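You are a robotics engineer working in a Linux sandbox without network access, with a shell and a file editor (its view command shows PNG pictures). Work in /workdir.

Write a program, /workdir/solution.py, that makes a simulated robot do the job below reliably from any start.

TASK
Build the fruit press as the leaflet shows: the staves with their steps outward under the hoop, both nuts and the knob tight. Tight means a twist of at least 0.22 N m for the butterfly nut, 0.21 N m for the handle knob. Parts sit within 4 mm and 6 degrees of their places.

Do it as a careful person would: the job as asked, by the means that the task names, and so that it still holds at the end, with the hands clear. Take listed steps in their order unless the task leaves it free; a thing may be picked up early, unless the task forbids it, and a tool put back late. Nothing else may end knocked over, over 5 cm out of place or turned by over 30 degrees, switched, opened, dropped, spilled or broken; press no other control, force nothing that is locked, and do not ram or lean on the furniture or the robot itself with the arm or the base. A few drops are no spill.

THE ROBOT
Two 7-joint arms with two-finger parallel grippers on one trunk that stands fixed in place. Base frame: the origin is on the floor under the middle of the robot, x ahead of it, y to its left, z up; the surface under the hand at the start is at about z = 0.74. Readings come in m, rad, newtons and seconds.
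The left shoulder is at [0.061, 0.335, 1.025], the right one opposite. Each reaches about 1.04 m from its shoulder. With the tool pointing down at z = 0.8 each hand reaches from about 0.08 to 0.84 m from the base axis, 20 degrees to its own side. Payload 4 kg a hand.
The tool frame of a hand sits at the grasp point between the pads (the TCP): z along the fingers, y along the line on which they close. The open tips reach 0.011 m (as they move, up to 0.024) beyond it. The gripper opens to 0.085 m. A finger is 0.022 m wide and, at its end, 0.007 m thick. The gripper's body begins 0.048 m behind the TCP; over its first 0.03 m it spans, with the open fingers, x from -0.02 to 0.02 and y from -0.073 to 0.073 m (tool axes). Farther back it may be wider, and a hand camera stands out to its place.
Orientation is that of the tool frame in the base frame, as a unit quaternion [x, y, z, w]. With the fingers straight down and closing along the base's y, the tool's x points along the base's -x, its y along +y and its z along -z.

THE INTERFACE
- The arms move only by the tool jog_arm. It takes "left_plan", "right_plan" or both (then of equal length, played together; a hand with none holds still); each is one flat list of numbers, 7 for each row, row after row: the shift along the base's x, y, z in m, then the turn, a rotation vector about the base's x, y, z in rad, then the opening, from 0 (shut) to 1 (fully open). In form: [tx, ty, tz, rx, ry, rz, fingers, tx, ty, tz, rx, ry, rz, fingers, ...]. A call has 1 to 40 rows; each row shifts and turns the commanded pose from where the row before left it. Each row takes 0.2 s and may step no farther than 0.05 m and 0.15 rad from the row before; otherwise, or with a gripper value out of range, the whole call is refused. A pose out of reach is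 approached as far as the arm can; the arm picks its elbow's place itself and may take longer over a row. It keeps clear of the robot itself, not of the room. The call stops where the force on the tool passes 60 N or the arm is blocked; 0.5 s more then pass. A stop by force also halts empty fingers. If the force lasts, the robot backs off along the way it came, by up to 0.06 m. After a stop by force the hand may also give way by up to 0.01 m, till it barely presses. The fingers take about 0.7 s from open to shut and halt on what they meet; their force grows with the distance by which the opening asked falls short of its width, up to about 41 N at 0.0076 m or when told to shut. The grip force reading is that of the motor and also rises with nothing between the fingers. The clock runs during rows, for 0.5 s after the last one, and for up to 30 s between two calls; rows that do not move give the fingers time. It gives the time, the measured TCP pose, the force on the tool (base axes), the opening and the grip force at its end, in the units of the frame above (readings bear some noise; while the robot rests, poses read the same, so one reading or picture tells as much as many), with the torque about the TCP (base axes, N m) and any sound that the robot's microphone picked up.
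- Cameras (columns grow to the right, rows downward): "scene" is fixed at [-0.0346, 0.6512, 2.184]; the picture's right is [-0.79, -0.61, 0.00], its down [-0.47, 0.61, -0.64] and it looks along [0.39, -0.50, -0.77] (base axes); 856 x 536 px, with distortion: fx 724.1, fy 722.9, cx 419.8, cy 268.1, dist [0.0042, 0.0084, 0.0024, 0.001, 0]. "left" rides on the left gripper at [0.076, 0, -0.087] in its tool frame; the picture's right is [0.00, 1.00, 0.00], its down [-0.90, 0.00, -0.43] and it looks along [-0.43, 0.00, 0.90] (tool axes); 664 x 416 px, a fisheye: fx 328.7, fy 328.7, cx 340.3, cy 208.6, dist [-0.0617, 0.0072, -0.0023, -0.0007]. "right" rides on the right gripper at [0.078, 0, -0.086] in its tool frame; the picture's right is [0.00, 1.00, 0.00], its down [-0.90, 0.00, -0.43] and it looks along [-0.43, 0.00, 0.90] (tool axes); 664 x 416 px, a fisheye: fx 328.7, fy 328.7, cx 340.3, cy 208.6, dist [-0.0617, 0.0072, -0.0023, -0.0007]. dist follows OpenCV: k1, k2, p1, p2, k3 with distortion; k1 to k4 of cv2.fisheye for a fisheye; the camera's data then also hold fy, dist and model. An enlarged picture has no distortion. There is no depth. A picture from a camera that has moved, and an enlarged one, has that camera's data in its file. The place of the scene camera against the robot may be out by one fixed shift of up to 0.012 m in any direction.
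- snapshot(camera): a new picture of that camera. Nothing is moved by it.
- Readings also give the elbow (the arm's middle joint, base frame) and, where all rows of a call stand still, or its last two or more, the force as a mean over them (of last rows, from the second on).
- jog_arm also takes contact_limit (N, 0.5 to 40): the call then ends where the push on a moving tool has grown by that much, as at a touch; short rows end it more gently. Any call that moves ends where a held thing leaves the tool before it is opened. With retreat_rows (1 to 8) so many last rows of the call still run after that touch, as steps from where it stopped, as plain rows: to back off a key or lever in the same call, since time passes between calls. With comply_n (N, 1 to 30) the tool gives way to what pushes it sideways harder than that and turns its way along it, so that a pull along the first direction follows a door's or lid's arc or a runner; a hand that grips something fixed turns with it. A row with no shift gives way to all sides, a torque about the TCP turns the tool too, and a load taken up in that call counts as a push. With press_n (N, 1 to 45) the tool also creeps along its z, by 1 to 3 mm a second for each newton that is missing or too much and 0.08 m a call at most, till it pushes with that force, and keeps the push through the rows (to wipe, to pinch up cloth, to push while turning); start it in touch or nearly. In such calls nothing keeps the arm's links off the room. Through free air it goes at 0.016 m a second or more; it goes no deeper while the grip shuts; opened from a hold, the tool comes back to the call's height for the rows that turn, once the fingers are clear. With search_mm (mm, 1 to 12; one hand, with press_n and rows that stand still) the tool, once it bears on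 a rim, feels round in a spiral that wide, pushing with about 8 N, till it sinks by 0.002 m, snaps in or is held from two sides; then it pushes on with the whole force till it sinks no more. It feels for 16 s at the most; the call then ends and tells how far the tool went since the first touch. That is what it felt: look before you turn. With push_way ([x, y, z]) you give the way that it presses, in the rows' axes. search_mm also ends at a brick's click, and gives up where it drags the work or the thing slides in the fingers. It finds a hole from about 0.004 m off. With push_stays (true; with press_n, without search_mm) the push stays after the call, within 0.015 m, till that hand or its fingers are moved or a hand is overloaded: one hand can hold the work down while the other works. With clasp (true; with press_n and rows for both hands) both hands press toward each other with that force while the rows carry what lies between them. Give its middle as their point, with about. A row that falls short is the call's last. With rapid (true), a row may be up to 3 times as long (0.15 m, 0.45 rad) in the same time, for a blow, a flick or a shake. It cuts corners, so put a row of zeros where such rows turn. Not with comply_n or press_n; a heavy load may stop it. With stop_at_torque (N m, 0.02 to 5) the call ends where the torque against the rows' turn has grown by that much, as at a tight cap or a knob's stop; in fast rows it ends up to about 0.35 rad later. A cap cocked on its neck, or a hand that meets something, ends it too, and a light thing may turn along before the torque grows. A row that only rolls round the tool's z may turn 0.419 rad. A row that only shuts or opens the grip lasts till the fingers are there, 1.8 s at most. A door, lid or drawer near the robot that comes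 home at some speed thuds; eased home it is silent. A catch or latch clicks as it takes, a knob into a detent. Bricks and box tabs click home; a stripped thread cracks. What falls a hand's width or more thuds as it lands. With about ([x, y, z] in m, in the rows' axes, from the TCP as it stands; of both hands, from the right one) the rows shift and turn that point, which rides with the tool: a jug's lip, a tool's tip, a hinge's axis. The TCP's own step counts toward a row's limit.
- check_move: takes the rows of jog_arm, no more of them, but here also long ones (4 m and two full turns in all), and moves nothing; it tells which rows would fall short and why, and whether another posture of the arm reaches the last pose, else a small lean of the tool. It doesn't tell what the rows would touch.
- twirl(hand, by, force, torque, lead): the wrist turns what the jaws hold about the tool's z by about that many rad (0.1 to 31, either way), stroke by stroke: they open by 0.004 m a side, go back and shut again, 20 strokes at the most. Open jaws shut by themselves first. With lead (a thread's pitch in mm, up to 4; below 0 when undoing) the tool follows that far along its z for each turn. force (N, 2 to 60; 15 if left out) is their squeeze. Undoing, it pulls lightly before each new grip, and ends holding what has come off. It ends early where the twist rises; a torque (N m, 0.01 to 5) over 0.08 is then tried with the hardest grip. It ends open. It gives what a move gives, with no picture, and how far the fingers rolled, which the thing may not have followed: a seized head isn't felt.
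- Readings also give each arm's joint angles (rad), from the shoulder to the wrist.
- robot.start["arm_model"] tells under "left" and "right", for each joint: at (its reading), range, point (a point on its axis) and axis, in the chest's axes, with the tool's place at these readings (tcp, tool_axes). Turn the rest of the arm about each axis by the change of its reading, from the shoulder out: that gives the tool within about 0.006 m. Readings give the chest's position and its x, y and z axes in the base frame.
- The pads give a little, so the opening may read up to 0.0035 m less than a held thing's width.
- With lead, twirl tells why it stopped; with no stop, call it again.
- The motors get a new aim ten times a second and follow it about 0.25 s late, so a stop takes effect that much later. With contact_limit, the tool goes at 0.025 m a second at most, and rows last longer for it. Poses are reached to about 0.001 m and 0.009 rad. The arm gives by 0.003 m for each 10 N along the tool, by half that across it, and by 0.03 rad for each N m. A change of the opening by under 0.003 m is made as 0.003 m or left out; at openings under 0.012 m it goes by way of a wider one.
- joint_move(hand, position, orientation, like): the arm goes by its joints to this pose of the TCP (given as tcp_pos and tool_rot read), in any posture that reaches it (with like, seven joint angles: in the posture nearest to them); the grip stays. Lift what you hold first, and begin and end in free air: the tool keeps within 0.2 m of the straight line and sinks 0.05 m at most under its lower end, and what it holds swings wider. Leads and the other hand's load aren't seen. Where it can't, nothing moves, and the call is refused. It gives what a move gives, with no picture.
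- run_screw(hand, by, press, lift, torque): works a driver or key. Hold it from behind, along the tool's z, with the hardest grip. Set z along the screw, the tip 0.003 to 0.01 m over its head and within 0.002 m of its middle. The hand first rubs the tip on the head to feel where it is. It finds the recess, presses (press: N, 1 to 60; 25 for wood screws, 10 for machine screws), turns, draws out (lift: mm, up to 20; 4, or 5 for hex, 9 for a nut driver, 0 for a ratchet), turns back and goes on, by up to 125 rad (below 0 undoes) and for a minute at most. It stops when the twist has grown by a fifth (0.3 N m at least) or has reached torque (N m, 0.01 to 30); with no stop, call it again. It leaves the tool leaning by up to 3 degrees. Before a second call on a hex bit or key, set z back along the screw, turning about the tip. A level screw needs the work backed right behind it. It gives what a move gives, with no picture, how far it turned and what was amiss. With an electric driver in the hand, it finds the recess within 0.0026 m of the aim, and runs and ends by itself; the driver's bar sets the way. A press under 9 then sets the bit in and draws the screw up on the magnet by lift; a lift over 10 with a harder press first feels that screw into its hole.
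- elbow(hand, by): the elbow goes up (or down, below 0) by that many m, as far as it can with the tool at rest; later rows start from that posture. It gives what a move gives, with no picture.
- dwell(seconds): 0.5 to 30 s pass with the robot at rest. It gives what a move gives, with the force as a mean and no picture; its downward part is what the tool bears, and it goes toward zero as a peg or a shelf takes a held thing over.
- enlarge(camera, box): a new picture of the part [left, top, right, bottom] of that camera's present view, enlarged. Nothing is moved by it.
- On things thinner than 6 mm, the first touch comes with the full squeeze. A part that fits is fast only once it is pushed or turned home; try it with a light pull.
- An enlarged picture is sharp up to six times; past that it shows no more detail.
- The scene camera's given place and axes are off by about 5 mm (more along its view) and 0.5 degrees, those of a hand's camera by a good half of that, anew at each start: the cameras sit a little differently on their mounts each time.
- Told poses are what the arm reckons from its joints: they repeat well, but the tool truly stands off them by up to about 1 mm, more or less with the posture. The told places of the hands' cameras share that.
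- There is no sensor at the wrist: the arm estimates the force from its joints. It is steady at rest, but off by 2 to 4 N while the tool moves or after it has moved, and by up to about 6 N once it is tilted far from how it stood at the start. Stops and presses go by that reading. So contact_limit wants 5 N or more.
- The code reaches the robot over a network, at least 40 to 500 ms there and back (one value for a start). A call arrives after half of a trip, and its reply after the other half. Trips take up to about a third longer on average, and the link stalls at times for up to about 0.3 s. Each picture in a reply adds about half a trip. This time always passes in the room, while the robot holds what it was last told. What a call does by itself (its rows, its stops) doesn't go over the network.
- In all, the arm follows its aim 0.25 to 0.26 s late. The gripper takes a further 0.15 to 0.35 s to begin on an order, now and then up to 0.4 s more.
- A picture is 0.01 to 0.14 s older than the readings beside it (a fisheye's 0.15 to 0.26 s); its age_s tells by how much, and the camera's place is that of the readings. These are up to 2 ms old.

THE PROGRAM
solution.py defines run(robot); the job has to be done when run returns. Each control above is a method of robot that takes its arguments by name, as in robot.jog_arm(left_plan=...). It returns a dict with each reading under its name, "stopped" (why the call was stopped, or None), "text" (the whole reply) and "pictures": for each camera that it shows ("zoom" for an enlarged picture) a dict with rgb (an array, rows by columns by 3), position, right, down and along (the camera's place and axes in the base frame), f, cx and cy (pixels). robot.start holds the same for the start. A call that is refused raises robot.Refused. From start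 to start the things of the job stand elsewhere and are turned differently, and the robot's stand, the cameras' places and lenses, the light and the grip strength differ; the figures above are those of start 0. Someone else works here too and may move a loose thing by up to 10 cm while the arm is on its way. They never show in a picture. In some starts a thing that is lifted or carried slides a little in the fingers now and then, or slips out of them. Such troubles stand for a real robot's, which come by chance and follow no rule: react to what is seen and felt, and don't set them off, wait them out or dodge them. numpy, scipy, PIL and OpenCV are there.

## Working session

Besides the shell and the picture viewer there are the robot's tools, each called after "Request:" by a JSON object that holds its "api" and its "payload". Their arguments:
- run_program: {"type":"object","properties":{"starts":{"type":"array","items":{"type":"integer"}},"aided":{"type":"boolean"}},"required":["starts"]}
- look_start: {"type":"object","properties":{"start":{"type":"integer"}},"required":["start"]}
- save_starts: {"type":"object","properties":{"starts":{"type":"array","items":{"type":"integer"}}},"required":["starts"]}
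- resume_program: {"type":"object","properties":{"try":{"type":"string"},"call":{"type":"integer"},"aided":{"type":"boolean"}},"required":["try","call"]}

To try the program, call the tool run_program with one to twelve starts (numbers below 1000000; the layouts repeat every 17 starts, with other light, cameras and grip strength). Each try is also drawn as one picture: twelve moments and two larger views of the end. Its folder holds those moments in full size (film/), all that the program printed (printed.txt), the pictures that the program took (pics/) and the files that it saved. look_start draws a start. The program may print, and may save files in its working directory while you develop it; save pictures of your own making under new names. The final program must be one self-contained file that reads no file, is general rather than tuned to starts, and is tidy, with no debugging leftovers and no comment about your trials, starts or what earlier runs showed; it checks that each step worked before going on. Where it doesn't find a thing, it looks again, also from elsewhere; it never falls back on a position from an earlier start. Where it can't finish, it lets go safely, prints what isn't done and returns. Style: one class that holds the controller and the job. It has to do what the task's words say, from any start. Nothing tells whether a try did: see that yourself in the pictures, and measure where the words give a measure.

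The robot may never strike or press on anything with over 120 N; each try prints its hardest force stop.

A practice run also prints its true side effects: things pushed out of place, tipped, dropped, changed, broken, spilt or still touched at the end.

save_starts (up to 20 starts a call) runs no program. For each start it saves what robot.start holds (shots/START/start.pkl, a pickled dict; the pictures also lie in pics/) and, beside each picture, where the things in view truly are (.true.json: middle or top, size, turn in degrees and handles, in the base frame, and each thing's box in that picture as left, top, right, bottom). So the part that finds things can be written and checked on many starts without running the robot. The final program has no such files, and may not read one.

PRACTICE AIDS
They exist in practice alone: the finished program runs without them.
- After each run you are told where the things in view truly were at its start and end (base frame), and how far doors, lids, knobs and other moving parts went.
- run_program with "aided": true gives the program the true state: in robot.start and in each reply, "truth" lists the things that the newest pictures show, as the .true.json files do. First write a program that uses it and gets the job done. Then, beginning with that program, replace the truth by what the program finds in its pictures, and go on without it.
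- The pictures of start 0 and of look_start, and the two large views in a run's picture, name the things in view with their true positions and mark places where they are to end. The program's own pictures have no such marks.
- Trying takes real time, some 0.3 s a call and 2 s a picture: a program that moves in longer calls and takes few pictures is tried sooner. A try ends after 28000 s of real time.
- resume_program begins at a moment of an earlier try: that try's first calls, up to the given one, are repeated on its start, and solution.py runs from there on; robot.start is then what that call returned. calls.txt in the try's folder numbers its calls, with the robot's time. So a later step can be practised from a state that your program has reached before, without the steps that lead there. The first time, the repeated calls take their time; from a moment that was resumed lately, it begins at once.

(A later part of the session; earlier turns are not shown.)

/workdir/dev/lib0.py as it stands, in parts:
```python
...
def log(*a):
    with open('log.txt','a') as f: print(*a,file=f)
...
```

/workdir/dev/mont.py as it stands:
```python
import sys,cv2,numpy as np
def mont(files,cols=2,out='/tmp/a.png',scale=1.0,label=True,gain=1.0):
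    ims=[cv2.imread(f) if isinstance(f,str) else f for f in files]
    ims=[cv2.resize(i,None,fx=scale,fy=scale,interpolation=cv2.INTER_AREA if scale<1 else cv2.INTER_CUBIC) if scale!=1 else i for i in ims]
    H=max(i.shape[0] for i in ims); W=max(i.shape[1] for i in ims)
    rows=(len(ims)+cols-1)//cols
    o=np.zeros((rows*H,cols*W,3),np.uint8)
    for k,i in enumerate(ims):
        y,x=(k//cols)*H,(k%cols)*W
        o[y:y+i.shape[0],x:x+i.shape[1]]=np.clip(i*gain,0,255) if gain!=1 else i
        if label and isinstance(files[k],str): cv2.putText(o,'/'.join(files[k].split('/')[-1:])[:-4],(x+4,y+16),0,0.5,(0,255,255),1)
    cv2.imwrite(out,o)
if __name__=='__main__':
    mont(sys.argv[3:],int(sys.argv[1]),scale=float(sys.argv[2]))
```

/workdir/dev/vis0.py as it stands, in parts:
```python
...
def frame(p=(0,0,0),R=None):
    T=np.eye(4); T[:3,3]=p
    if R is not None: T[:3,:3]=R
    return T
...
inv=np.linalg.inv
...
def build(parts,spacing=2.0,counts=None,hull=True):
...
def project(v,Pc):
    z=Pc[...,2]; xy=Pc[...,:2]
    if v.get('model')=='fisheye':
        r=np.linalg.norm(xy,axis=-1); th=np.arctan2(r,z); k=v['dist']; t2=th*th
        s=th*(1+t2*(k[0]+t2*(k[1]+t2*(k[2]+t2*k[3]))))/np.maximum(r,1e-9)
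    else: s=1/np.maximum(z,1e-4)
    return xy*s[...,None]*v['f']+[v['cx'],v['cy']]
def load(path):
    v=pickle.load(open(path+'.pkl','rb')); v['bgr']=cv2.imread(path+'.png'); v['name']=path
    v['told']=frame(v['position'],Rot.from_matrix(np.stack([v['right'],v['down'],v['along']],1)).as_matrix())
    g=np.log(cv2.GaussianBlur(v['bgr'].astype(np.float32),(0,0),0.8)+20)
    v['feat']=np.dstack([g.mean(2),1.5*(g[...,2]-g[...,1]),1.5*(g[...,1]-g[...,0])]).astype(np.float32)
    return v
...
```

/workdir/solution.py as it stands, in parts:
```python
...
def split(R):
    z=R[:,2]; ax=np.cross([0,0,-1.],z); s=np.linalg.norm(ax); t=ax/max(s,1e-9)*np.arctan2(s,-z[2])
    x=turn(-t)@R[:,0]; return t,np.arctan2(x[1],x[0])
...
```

View /tmp/b.png

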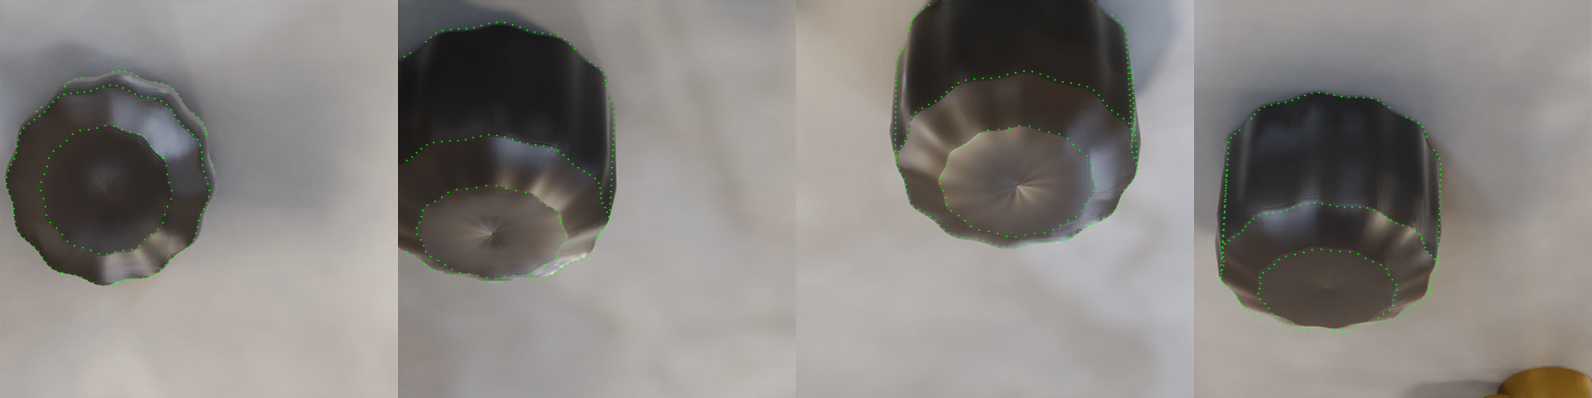

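View /tmp/a.png

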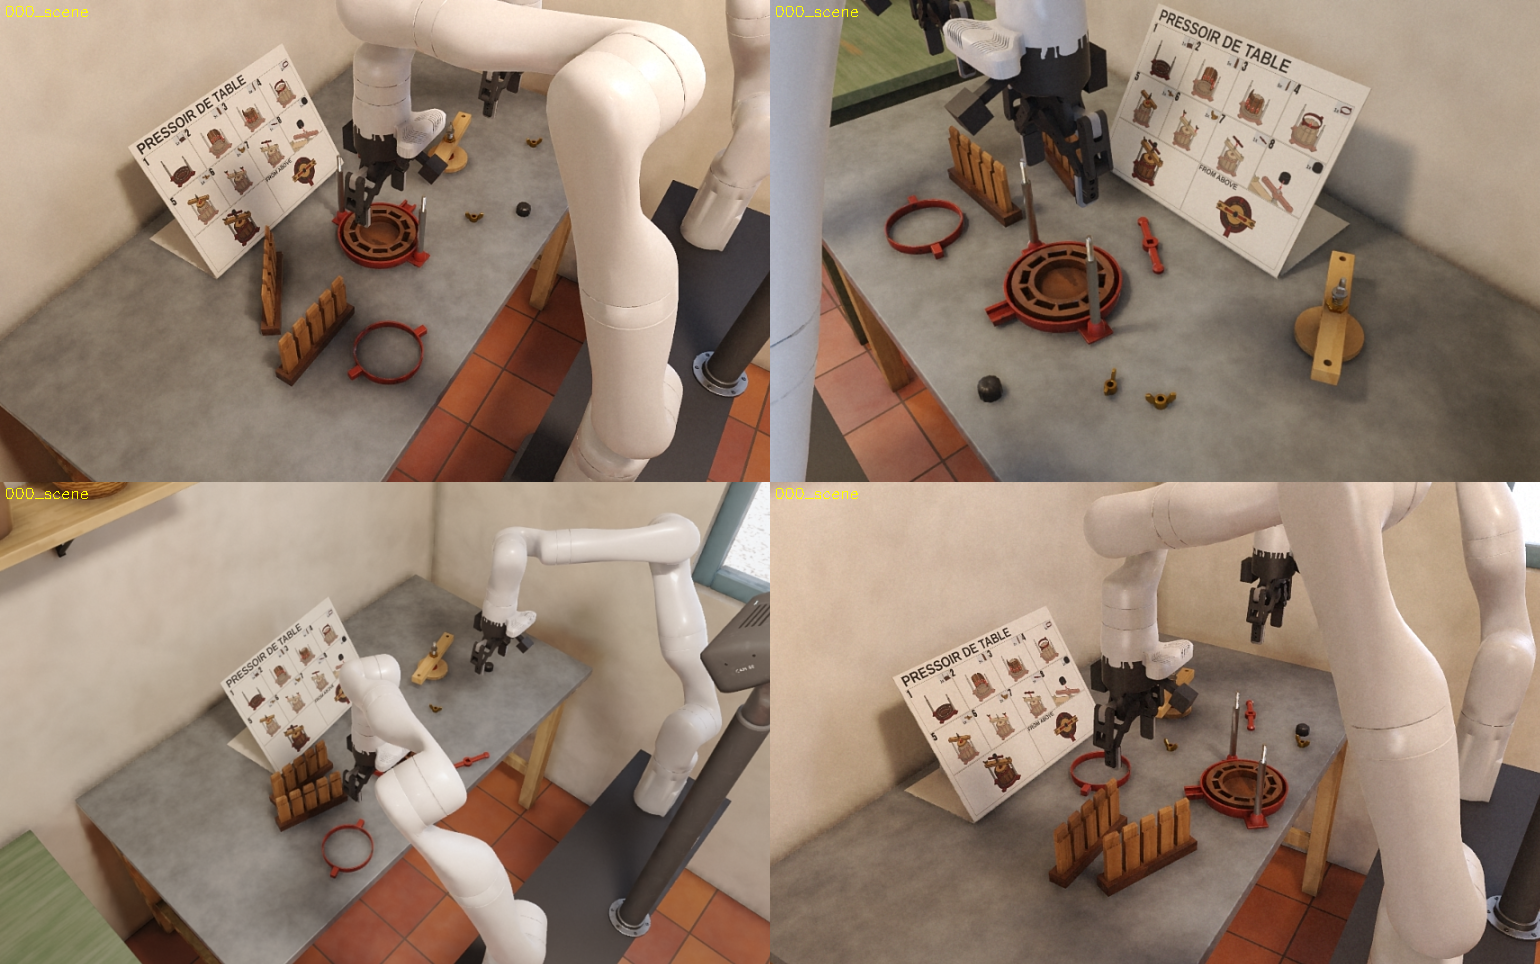

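```bash
cd /workdir
cat > src/a_geometry.py <<'EOF'
"""Builds the table-top fruit press from its loose parts, in the leaflet's order.

Every part has a small solid model. The hand cameras first find the parts by colour and outline; the
models' edges are then fitted to enlarged pictures before each grasp and before each insertion, so that
the held part and its seat are always measured against each other in one picture.

A pose is a 4x4 matrix. Models are written in mm, everything else is in m, rad and N.
"""
import itertools
from types import SimpleNamespace as Record

import cv2
import numpy as np
from numpy.linalg import inv, norm
from scipy.spatial import ConvexHull
from scipy.spatial.transform import Rotation

MM = 0.001
DEG = np.pi / 180


# ---------------------------------------------------------------- poses

def pose(x=0.0, y=0.0, z=0.0, rx=0.0, ry=0.0, rz=0.0):
    """The pose with this position and rotation vector."""
    matrix = np.eye(4)
    matrix[:3, :3] = Rotation.from_rotvec((rx, ry, rz)).as_matrix()
    matrix[:3, 3] = x, y, z
    return matrix


def numbers(matrix):
    """Position and rotation vector of a pose."""
    return np.r_[matrix[:3, 3], Rotation.from_matrix(matrix[:3, :3]).as_rotvec()]


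def pose_of_axes(position, x, y, z):
    return pose(*position, *Rotation.from_matrix(np.column_stack((x, y, z))).as_rotvec())


def apply(matrix, points):
    return np.asarray(points) @ matrix[:3, :3].T + matrix[:3, 3]


def unit(vectors):
    return vectors / np.maximum(norm(vectors, axis=-1, keepdims=True), 1e-12)


def wrap(angle):
    return (angle + np.pi) % (2 * np.pi) - np.pi


def heading(vector):
    return np.arctan2(vector[1], vector[0])


def raised(matrix, height):
    return pose(z=height) @ matrix


def grid(*axes):
    return np.stack(np.meshgrid(*axes, indexing="ij"), -1).reshape(-1, len(axes))


DOWN = pose(rx=np.pi)
HALF_TURN = pose(rz=np.pi)


# ---------------------------------------------------------------- solid models

def rectangle(x0, x1, y0, y1, z):
    return np.array([(x0, y0, z), (x1, y0, z), (x1, y1, z), (x0, y1, z)], float)


def circle(radius, z, x=0.0, corners=48):
    angles = np.arange(corners) * 2 * np.pi / corners
    return np.column_stack((x + radius * np.cos(angles), radius * np.sin(angles), np.full(corners, z)))


def loft(sections, colour=None, rims=None, sides=True, hole=False, solid=True, turn=0.0):
    """A convex body (or a hole) through cross-sections that run counter-clockwise, from the bottom up.

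    Its edges are rows of: start, end, the normals of both faces, and whether it shows only as an outline.
    """
    here = apply(pose(rz=turn), np.array(sections) * MM)
    ahead = np.roll(here, -1, 1)
    count = here.shape[1]
    walls = unit(np.cross((ahead - here)[:-1] + (ahead - here)[1:], np.diff(here + ahead, axis=0)))
    walls *= -1 if hole else 1
    lid = np.tile(unit(np.cross(here[-1], ahead[-1]).sum(0)), (1, count, 1))
    faces = np.concatenate((walls[:1] if hole else -lid, walls, lid))
    edges = [np.zeros((0, 13))]
    for k in range(len(here)) if rims is None else rims:
        edges.append(np.column_stack((here[k], ahead[k], faces[k], faces[k + 1], np.zeros(count))))
    for k in range(len(walls) if sides and not hole else 0):
        edges.append(np.column_stack((here[k], here[k + 1], walls[k], np.roll(walls[k], 1, 0),
                                      np.full(count, count > 12))))
    corners = here[:, ::max(1, count // 24)].reshape(-1, 3) if solid and not hole else None
    return Record(edges=np.vstack(edges), corners=corners, colour=colour)


def box(x0, x1, y0, y1, z0, z1, colour=None, **options):
    return loft([rectangle(x0, x1, y0, y1, z) for z in (z0, z1)], colour, **options)


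def lathe(profile, colour=None, x=0.0, corners=48, **options):
    return loft([circle(radius, z, x, corners) for radius, z in profile], colour, **options)


def plate(outline, y0, y1, colour=None, **options):
    """A flat body with this outline in x and z, between two planes of y."""
    return loft([[(x, y, z) for x, z in outline] for y in (y1, y0)], colour, **options)


def model(pieces, spacing=2.0):
    """Joins pieces: points along their edges for the pictures, and convex hulls for sight and clearance."""
    edges = np.vstack([piece.edges for piece in pieces])
    counts = np.maximum(1, np.round(norm(edges[:, 3:6] - edges[:, :3], axis=1) / (spacing * MM))).astype(int)
    along = np.concatenate([(np.arange(count) + 0.5) / count for count in counts])
    edges = np.repeat(edges, counts, 0)
    spans = edges[:, 3:6] - edges[:, :3]
    solids = [piece for piece in pieces if piece.corners is not None]
    hulls = [np.unique(ConvexHull(piece.corners).equations.round(6), axis=0) for piece in solids]
    points = edges[:, :3] + along[:, None] * spans
    low, high = points.min(0), points.max(0)
    return Record(points=points, tangents=unit(spans), normals=edges[:, 6:12].reshape(-1, 2, 3),
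                  smooth=edges[:, 12] > 0, solids=solids, planes=np.vstack(hulls),
                  firsts=np.cumsum([0] + [len(hull) for hull in hulls[:-1]]),
                  low=low, high=high, middle=(low + high) / 2, radius=norm(high - low) / 2)


def distances(shape, points):
    """How far each point is outside each solid of a model (negative inside)."""
    return np.maximum.reduceat(points @ shape.planes[:, :3].T + shape.planes[:, 3], shape.firsts, axis=1)


def hidden(shape, points, eye):
    """Which points the model hides from the eye, all in the model's frame."""
    rays = eye - points
    share = np.clip(((shape.middle - points) * rays).sum(1) / (rays * rays).sum(1), 0, 1)
    result = norm(points + share[:, None] * rays - shape.middle, axis=1) < shape.radius
    if result.any():
        points, rays = points[result] + 0.3 * MM * unit(rays[result]), rays[result]
        slope = rays @ shape.planes[:, :3].T
        slope[np.abs(slope) < 1e-12] = 1e-12
        crossing = -(points @ shape.planes[:, :3].T + shape.planes[:, 3] + 0.1 * MM) / slope
        enters = np.maximum.reduceat(np.where(slope < 0, crossing, 0), shape.firsts, axis=1)
        leaves = np.minimum.reduceat(np.where(slope > 0, crossing, 1), shape.firsts, axis=1)
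        result[result] = (np.maximum(enters, 0) < np.minimum(leaves, 1)).any(1)
    return result


EOF
cat > src/b_shapes.py <<'EOF'
# ---------------------------------------------------------------- the parts

POST = 98.1
SLOT_ANGLES = (18 + 36 * np.arange(10)) * DEG
BOTH_ENDS = (0, np.pi)


def basin_model():
    """The posts stand on its x axis and the spout points along -y."""
    pieces = [lathe([(81.8, 0), (86, 24)], "red", corners=96),
              lathe([(82, 5), (82, 24)], corners=96, hole=True, rims=[1]),
              lathe([(74.2, 5), (74.2, 27.8)], corners=96, rims=[1], sides=False, solid=False),
              lathe([(41.8, 5), (41.8, 27.8)], hole=True, rims=[1]),
              box(-15, 15, -117, -84, 8, 16, "red", rims=[1], sides=False)]
    for angle in SLOT_ANGLES:
        pieces.append(loft([rectangle(49.92, 61.23, -14.13, 14.13, 26.3), rectangle(48.75, 62.4, -15.3, 15.3, 27.8)],
                           hole=True, turn=angle))
    for end in BOTH_ENDS:
        pieces += [box(80, 112, -20, 20, 0, 5, "red", rims=[1], sides=False, turn=end),
                   lathe([(11, 4), (11, 26)], "red", POST, 16, rims=[], sides=False, turn=end),
                   lathe([(6.9, 26), (6.9, 140)], None, POST, 24, rims=[1], turn=end),
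                   lathe([(4, 140), (4, 177.3), (3.2, 178.3)], None, POST, 24, rims=[2], turn=end)]
    return model(pieces, 2.5)


def stave_model():
    """Its step faces +y."""
    top = [rectangle(-14, 14, -5.5, 0.9, 79), rectangle(-14, 14, -5.5, 0.9, 95), rectangle(-11.4, 11.4, -5.5, -3, 102)]
    return model([box(-14, 14, -5.5, 5.5, 0, 79, "wood"), loft(top, "wood", rims=[1, 2])], 2)


def hoop_model():
    """Its lugs lie on the y axis."""
    pieces = [lathe([(62.1, 0), (62.1, 15.5)], corners=96, solid=False),
              lathe([(59.1, 0), (59.1, 15.5)], corners=96, hole=True)]
    pieces += [box(-6, 6, 62, 84, 0.5, 14, "red", turn=end) for end in BOTH_ENDS]
    pieces += [box(59.3, 61.5, -8, 8, 0, 15.5, "red", rims=[], sides=False, turn=k * 15 * DEG) for k in range(24)]
    return model(pieces, 2)


def beam_model():
    """The beam along x, with the press plate below it and the screw above."""
    pieces = [box(-112, 112, -16, 16, 40, 60, "wood"),
              lathe([(46, 0), (46, 12)], "wood"),
              lathe([(13.4, 60), (13.4, 67)], corners=6, turn=30 * DEG),
              lathe([(6, 67), (6, 82)], corners=16, rims=[], sides=False),
              lathe([(10, 82), (10, 85)], corners=32),
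              box(-5, 5, -5, 5, 85, 94),
              lathe([(4, 97), (4, 111), (3.2, 112)], corners=24, rims=[2])]
    pieces += [lathe([(4.76, 40), (4.76, 60)], None, POST, 24, hole=True, rims=[1], turn=end) for end in BOTH_ENDS]
    return model(pieces, 1.5)


def handle_model():
    pieces = [lathe([(13, 0), (13, 12)], "red", corners=32), box(-5.1, 5.1, -5.1, 5.1, 0, 12, hole=True, rims=[1])]
    for end in BOTH_ENDS:
        pieces += [lathe([(6, 0), (8.9, 3), (8.9, 9), (6, 12)], "red", 58.2, 24, rims=[1, 2, 3], turn=end),
                   box(10, 58, -5.8, 5.8, 2.5, 9.3, "red", turn=end)]
    return model(pieces, 1)


def nut_model():
    wing = [(7, 3), (12.6, 3.7), (18.8, 12), (18.8, 20), (12.7, 20), (7, 10.7)]
    pieces = [lathe([(9, 0), (7.5, 10.7)], "brass", corners=32),
              lathe([(4.4, 0), (4.4, 10.7)], corners=24, hole=True, rims=[1])]
    return model(pieces + [plate(wing, -1.8, 1.8, "brass", turn=end) for end in BOTH_ENDS], 0.7)


def knob_model():
    flutes = 1 + 0.028 * np.cos(np.arange(48) * np.pi / 2)
    profile = [(14.95, 0), (14.95, 15), (14.07, 18.3), (9, 21.4)]
    return model([loft([circle(radius * flutes, z) for radius, z in profile], "black", rims=[0, 2, 3])], 1)


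SHAPES = {"basin": basin_model(), "stave": stave_model(), "hoop": hoop_model(), "beam": beam_model(),
          "handle": handle_model(), "nut": nut_model(), "knob": knob_model(),
          "rack": model([box(-94, 94, -17, 17, 0, 19, "wood")]),
          "leaflet": model([plate([(0, 0), (190, 0), (190, 228)], -210, 210, "paper")], 10)}


# ---------------------------------------------------------------- the robot

HANDS = ("left", "right")
SIDE = {"left": 1, "right": -1}
SHOULDER = {hand: np.array([0.061, 0.335 * SIDE[hand], 1.025]) for hand in HANDS}
UPPER_ARM, FOREARM, WRIST_TO_TCP = 0.4208, 0.3143, 0.3095
FULL_WIDTH = 0.0852
NOMINAL_MOUNT = pose_of_axes((0.0764, 0, -0.0863), (0, 1, 0), (-0.9026, 0, -0.4305), (-0.4305, 0, 0.9026))


def tip_reach(width):
    """How far the fingertips stand beyond the TCP at this opening."""
    return (11 + 57.15 * (np.cos(np.arcsin(width / (114.3 * MM) - 0.1)) - 0.764)) * MM


def gripper_model(width, whole=True):
    """The fingers at this opening, in the tool frame; whole adds the wrist and what it carries."""
    half, tip = width / MM / 2, tip_reach(width) / MM
    root = tip - 37.4
    pieces = [loft([rectangle(-20, 20, -45, 45, -98), rectangle(-20, 20, -45, 45, -80),
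                    rectangle(-20, 20, -12, 12, -47)])]
    for end in BOTH_ENDS:
        pieces += [loft([rectangle(-x, x, half, half + 6.6, z) for x, z in ((11, root), (11, tip - 3), (8, tip))],
                        turn=end),
                   box(-8, 8, half + 6.6, half + 15.5, root, tip - 7, turn=end),
                   loft([rectangle(-19.5, 19.5, 6, 19, -72), rectangle(-19.5, 19.5, half, half + 13, root)], turn=end),
                   loft([rectangle(-14, 14, 40, 70, -75), rectangle(-14, 14, half, half + 31, root)], turn=end)]
    if whole:
        pieces += [lathe([(40, -300), (40, -96)], corners=12), box(38, 102, -14, 14, -118, -80),
                   box(-56, -30, -20, 20, -118, -82), box(0, 83, -56, 56, -167, -142)]
    return model(pieces, 6)


def pads_model():
    """The wide-open pads in detail, from which a hand camera learns how it sits on its mount."""
    arc = [(6.3 + 4.7 * np.cos(angle), 6.3 + 4.7 * np.sin(angle)) for angle in np.linspace(0, np.pi / 2, 5)]
    outline = [(-11, -26.4), (11, -26.4)] + arc + [(-x, z) for x, z in reversed(arc)]
    pieces = []
    for end in BOTH_ENDS:
        pieces += [plate(outline, 44.16, 49.2, sides=False, turn=end),
                   plate(outline, 42.6, 44.16, rims=[1], sides=False, turn=end)]
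    for piece in pieces:
        piece.edges = piece.edges[np.maximum(piece.edges[:, 2], piece.edges[:, 5]) > -20 * MM]
    return model(pieces, 1)


EOF
cat > dev/ortho0.py <<'EOF'
import sys,pickle,time
exec(open('/workdir/src/a_geometry.py').read()+open('/workdir/src/b_shapes.py').read())
from mont import mont
import vis0
def ortho(v,T,z):
    xs=np.arange(1.0,0.25,-.002); ys=np.arange(.62,-.72,-.002)
    P=np.c_[grid(xs,ys),np.full(len(xs)*len(ys),z)]
    Pc=apply(inv(T),P); uv=vis0.project(v,Pc).reshape(len(xs),len(ys),2).astype(np.float32)
    mask=np.ones(v['bgr'].shape[:2],np.uint8); g=gripper_model(FULL_WIDTH,False)
    for s in g.solids:
        c=s.corners; c=((c[:,None]*np.linspace(0,1,5)[:,None,None,None]+c[None]*np.linspace(1,0,5)[:,None,None,None])).reshape(-1,3)
        u=vis0.project(v,apply(inv(NOMINAL_MOUNT),c)); cv2.fillConvexPoly(mask,cv2.convexHull(u.astype(np.int32)),0)
    mask=cv2.erode(mask,np.ones((25,25),np.uint8)); 
    w=cv2.remap(mask,uv[...,0],uv[...,1],0)*(np.hypot(uv[...,0]-340,uv[...,1]-208)<310)/norm(Pc,axis=1).reshape(uv.shape[:2])**6
    return cv2.remap(v['bgr'],uv[...,0],uv[...,1],1).astype(float),w
out=[]
for s in sys.argv[1:]:
    A=0;W=1e-9
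    for n in 'l0 l1 l2 r0 r1 r2'.split():
        v=vis0.load(f'../runs/008_start{s}/{n}'); a,w=ortho(v,v['told'],.748); A=A+a*w[...,None]; W=W+w
    out.append((A/W[...,None]).astype(np.uint8))
mont(out,3,scale=.9)
print({k:(len(s.points),len(s.planes)) for k,s in SHAPES.items()})
EOF
cd dev && time python3 ortho0.py 0 1 4 9 10 13 14 12
```

```text
{'basin': (5722, 232), 'stave': (346, 15), 'hoop': (1728, 156), 'beam': (2158, 148), 'handle': (2112, 194), 'nut': (1028, 50), 'knob': (1392, 38), 'rack': (484, 6), 'leaflet': (270, 5)}
real	0m2.321s
user	0m4.135s
sys	0m0.200s
```

View /tmp/a.png

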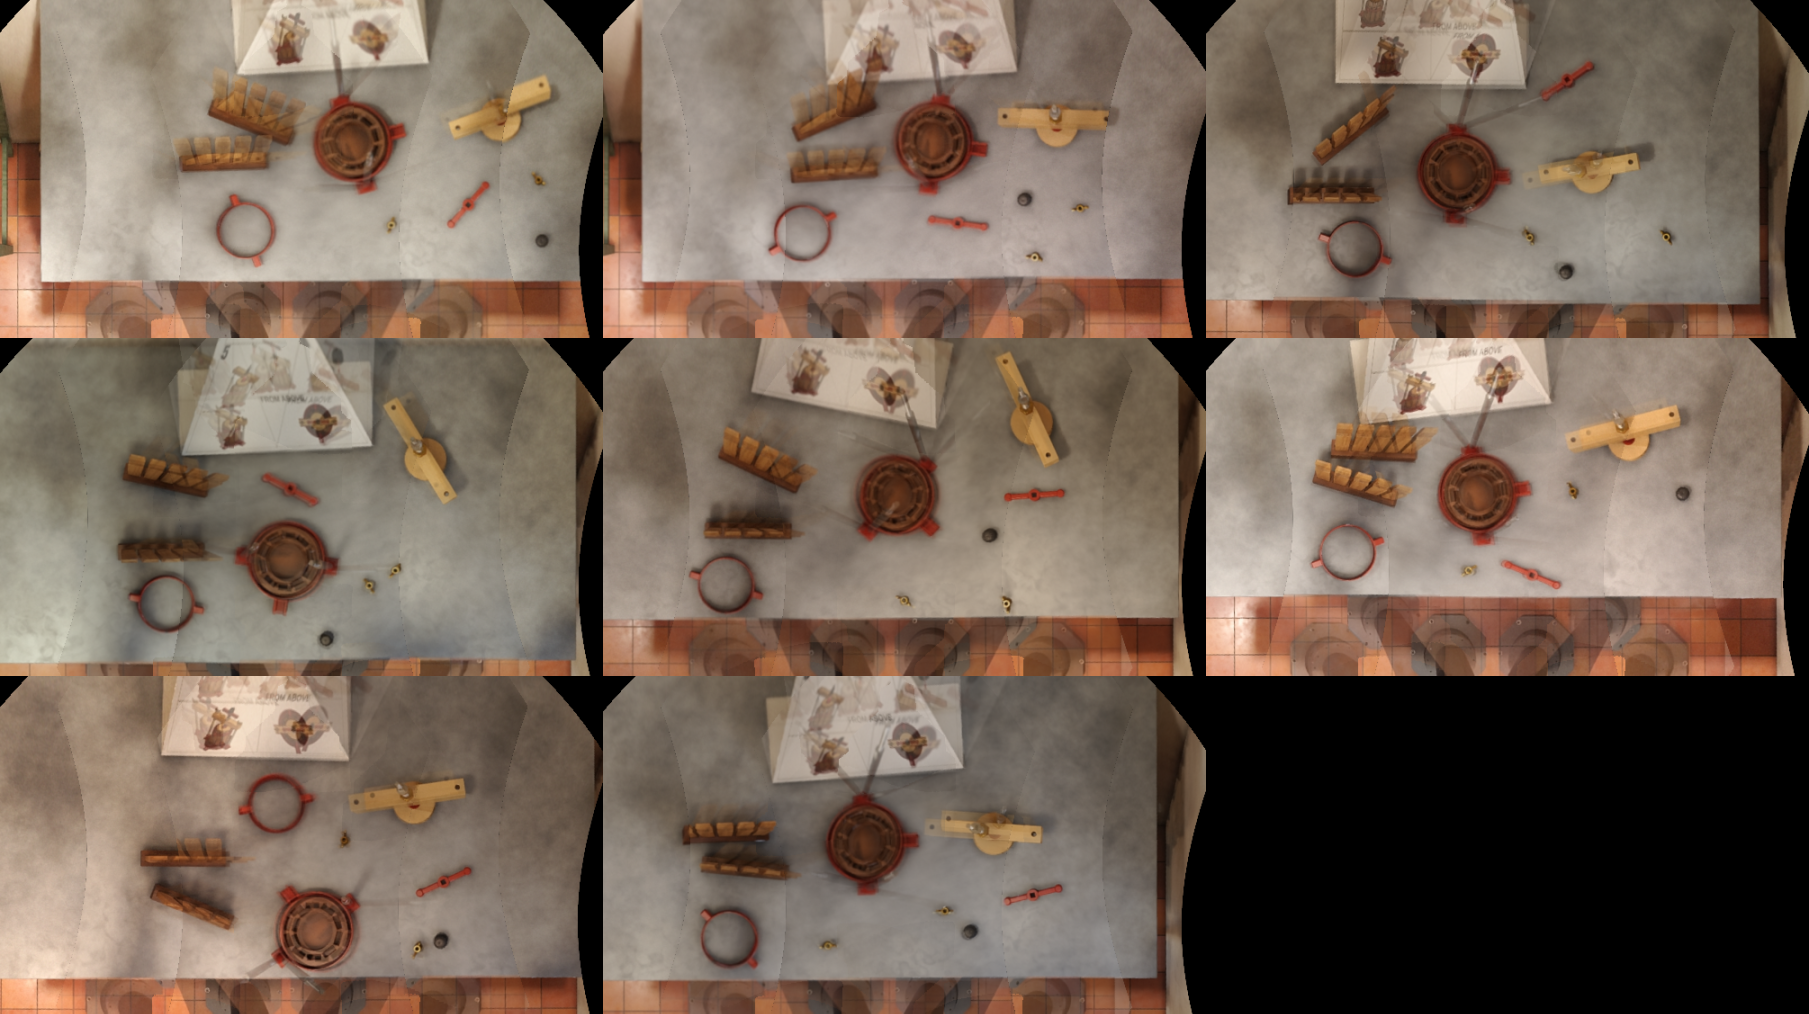

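```bash
cd /workdir/dev && cat > col0.py <<'EOF'
import sys
exec(open('/workdir/src/a_geometry.py').read()+open('/workdir/src/b_shapes.py').read())
import vis0
from layouts import truth
from mont import mont
out=[]
for s,n in((0,'r1'),(9,'l1'),(14,'l2'),(13,'r2')):
    v=vis0.load(f'../runs/008_start{s}/{n}'); g=np.log(cv2.GaussianBlur(v['bgr'].astype(np.float32),(0,0),.7)+12)
    a=g[...,2]-g[...,1]; b=g[...,1]-g[...,0]; l=g.mean(2)
    c=(slice(0,250),slice(200,480)); a-=np.median(a[c]); b-=np.median(b[c])
    ll=l-cv2.medianBlur((l*40).astype(np.uint8),61)/40
    out+= [v['bgr'][:300]]+[cv2.applyColorMap(np.clip(x*255,0,255).astype(np.uint8),cv2.COLORMAP_TURBO)[:300] for x in(a/1.2+.1,b/1.2+.1,ll/2+.6)]
mont(out,4,scale=.68)
EOF
python3 col0.py
```

```text
(no output)
```

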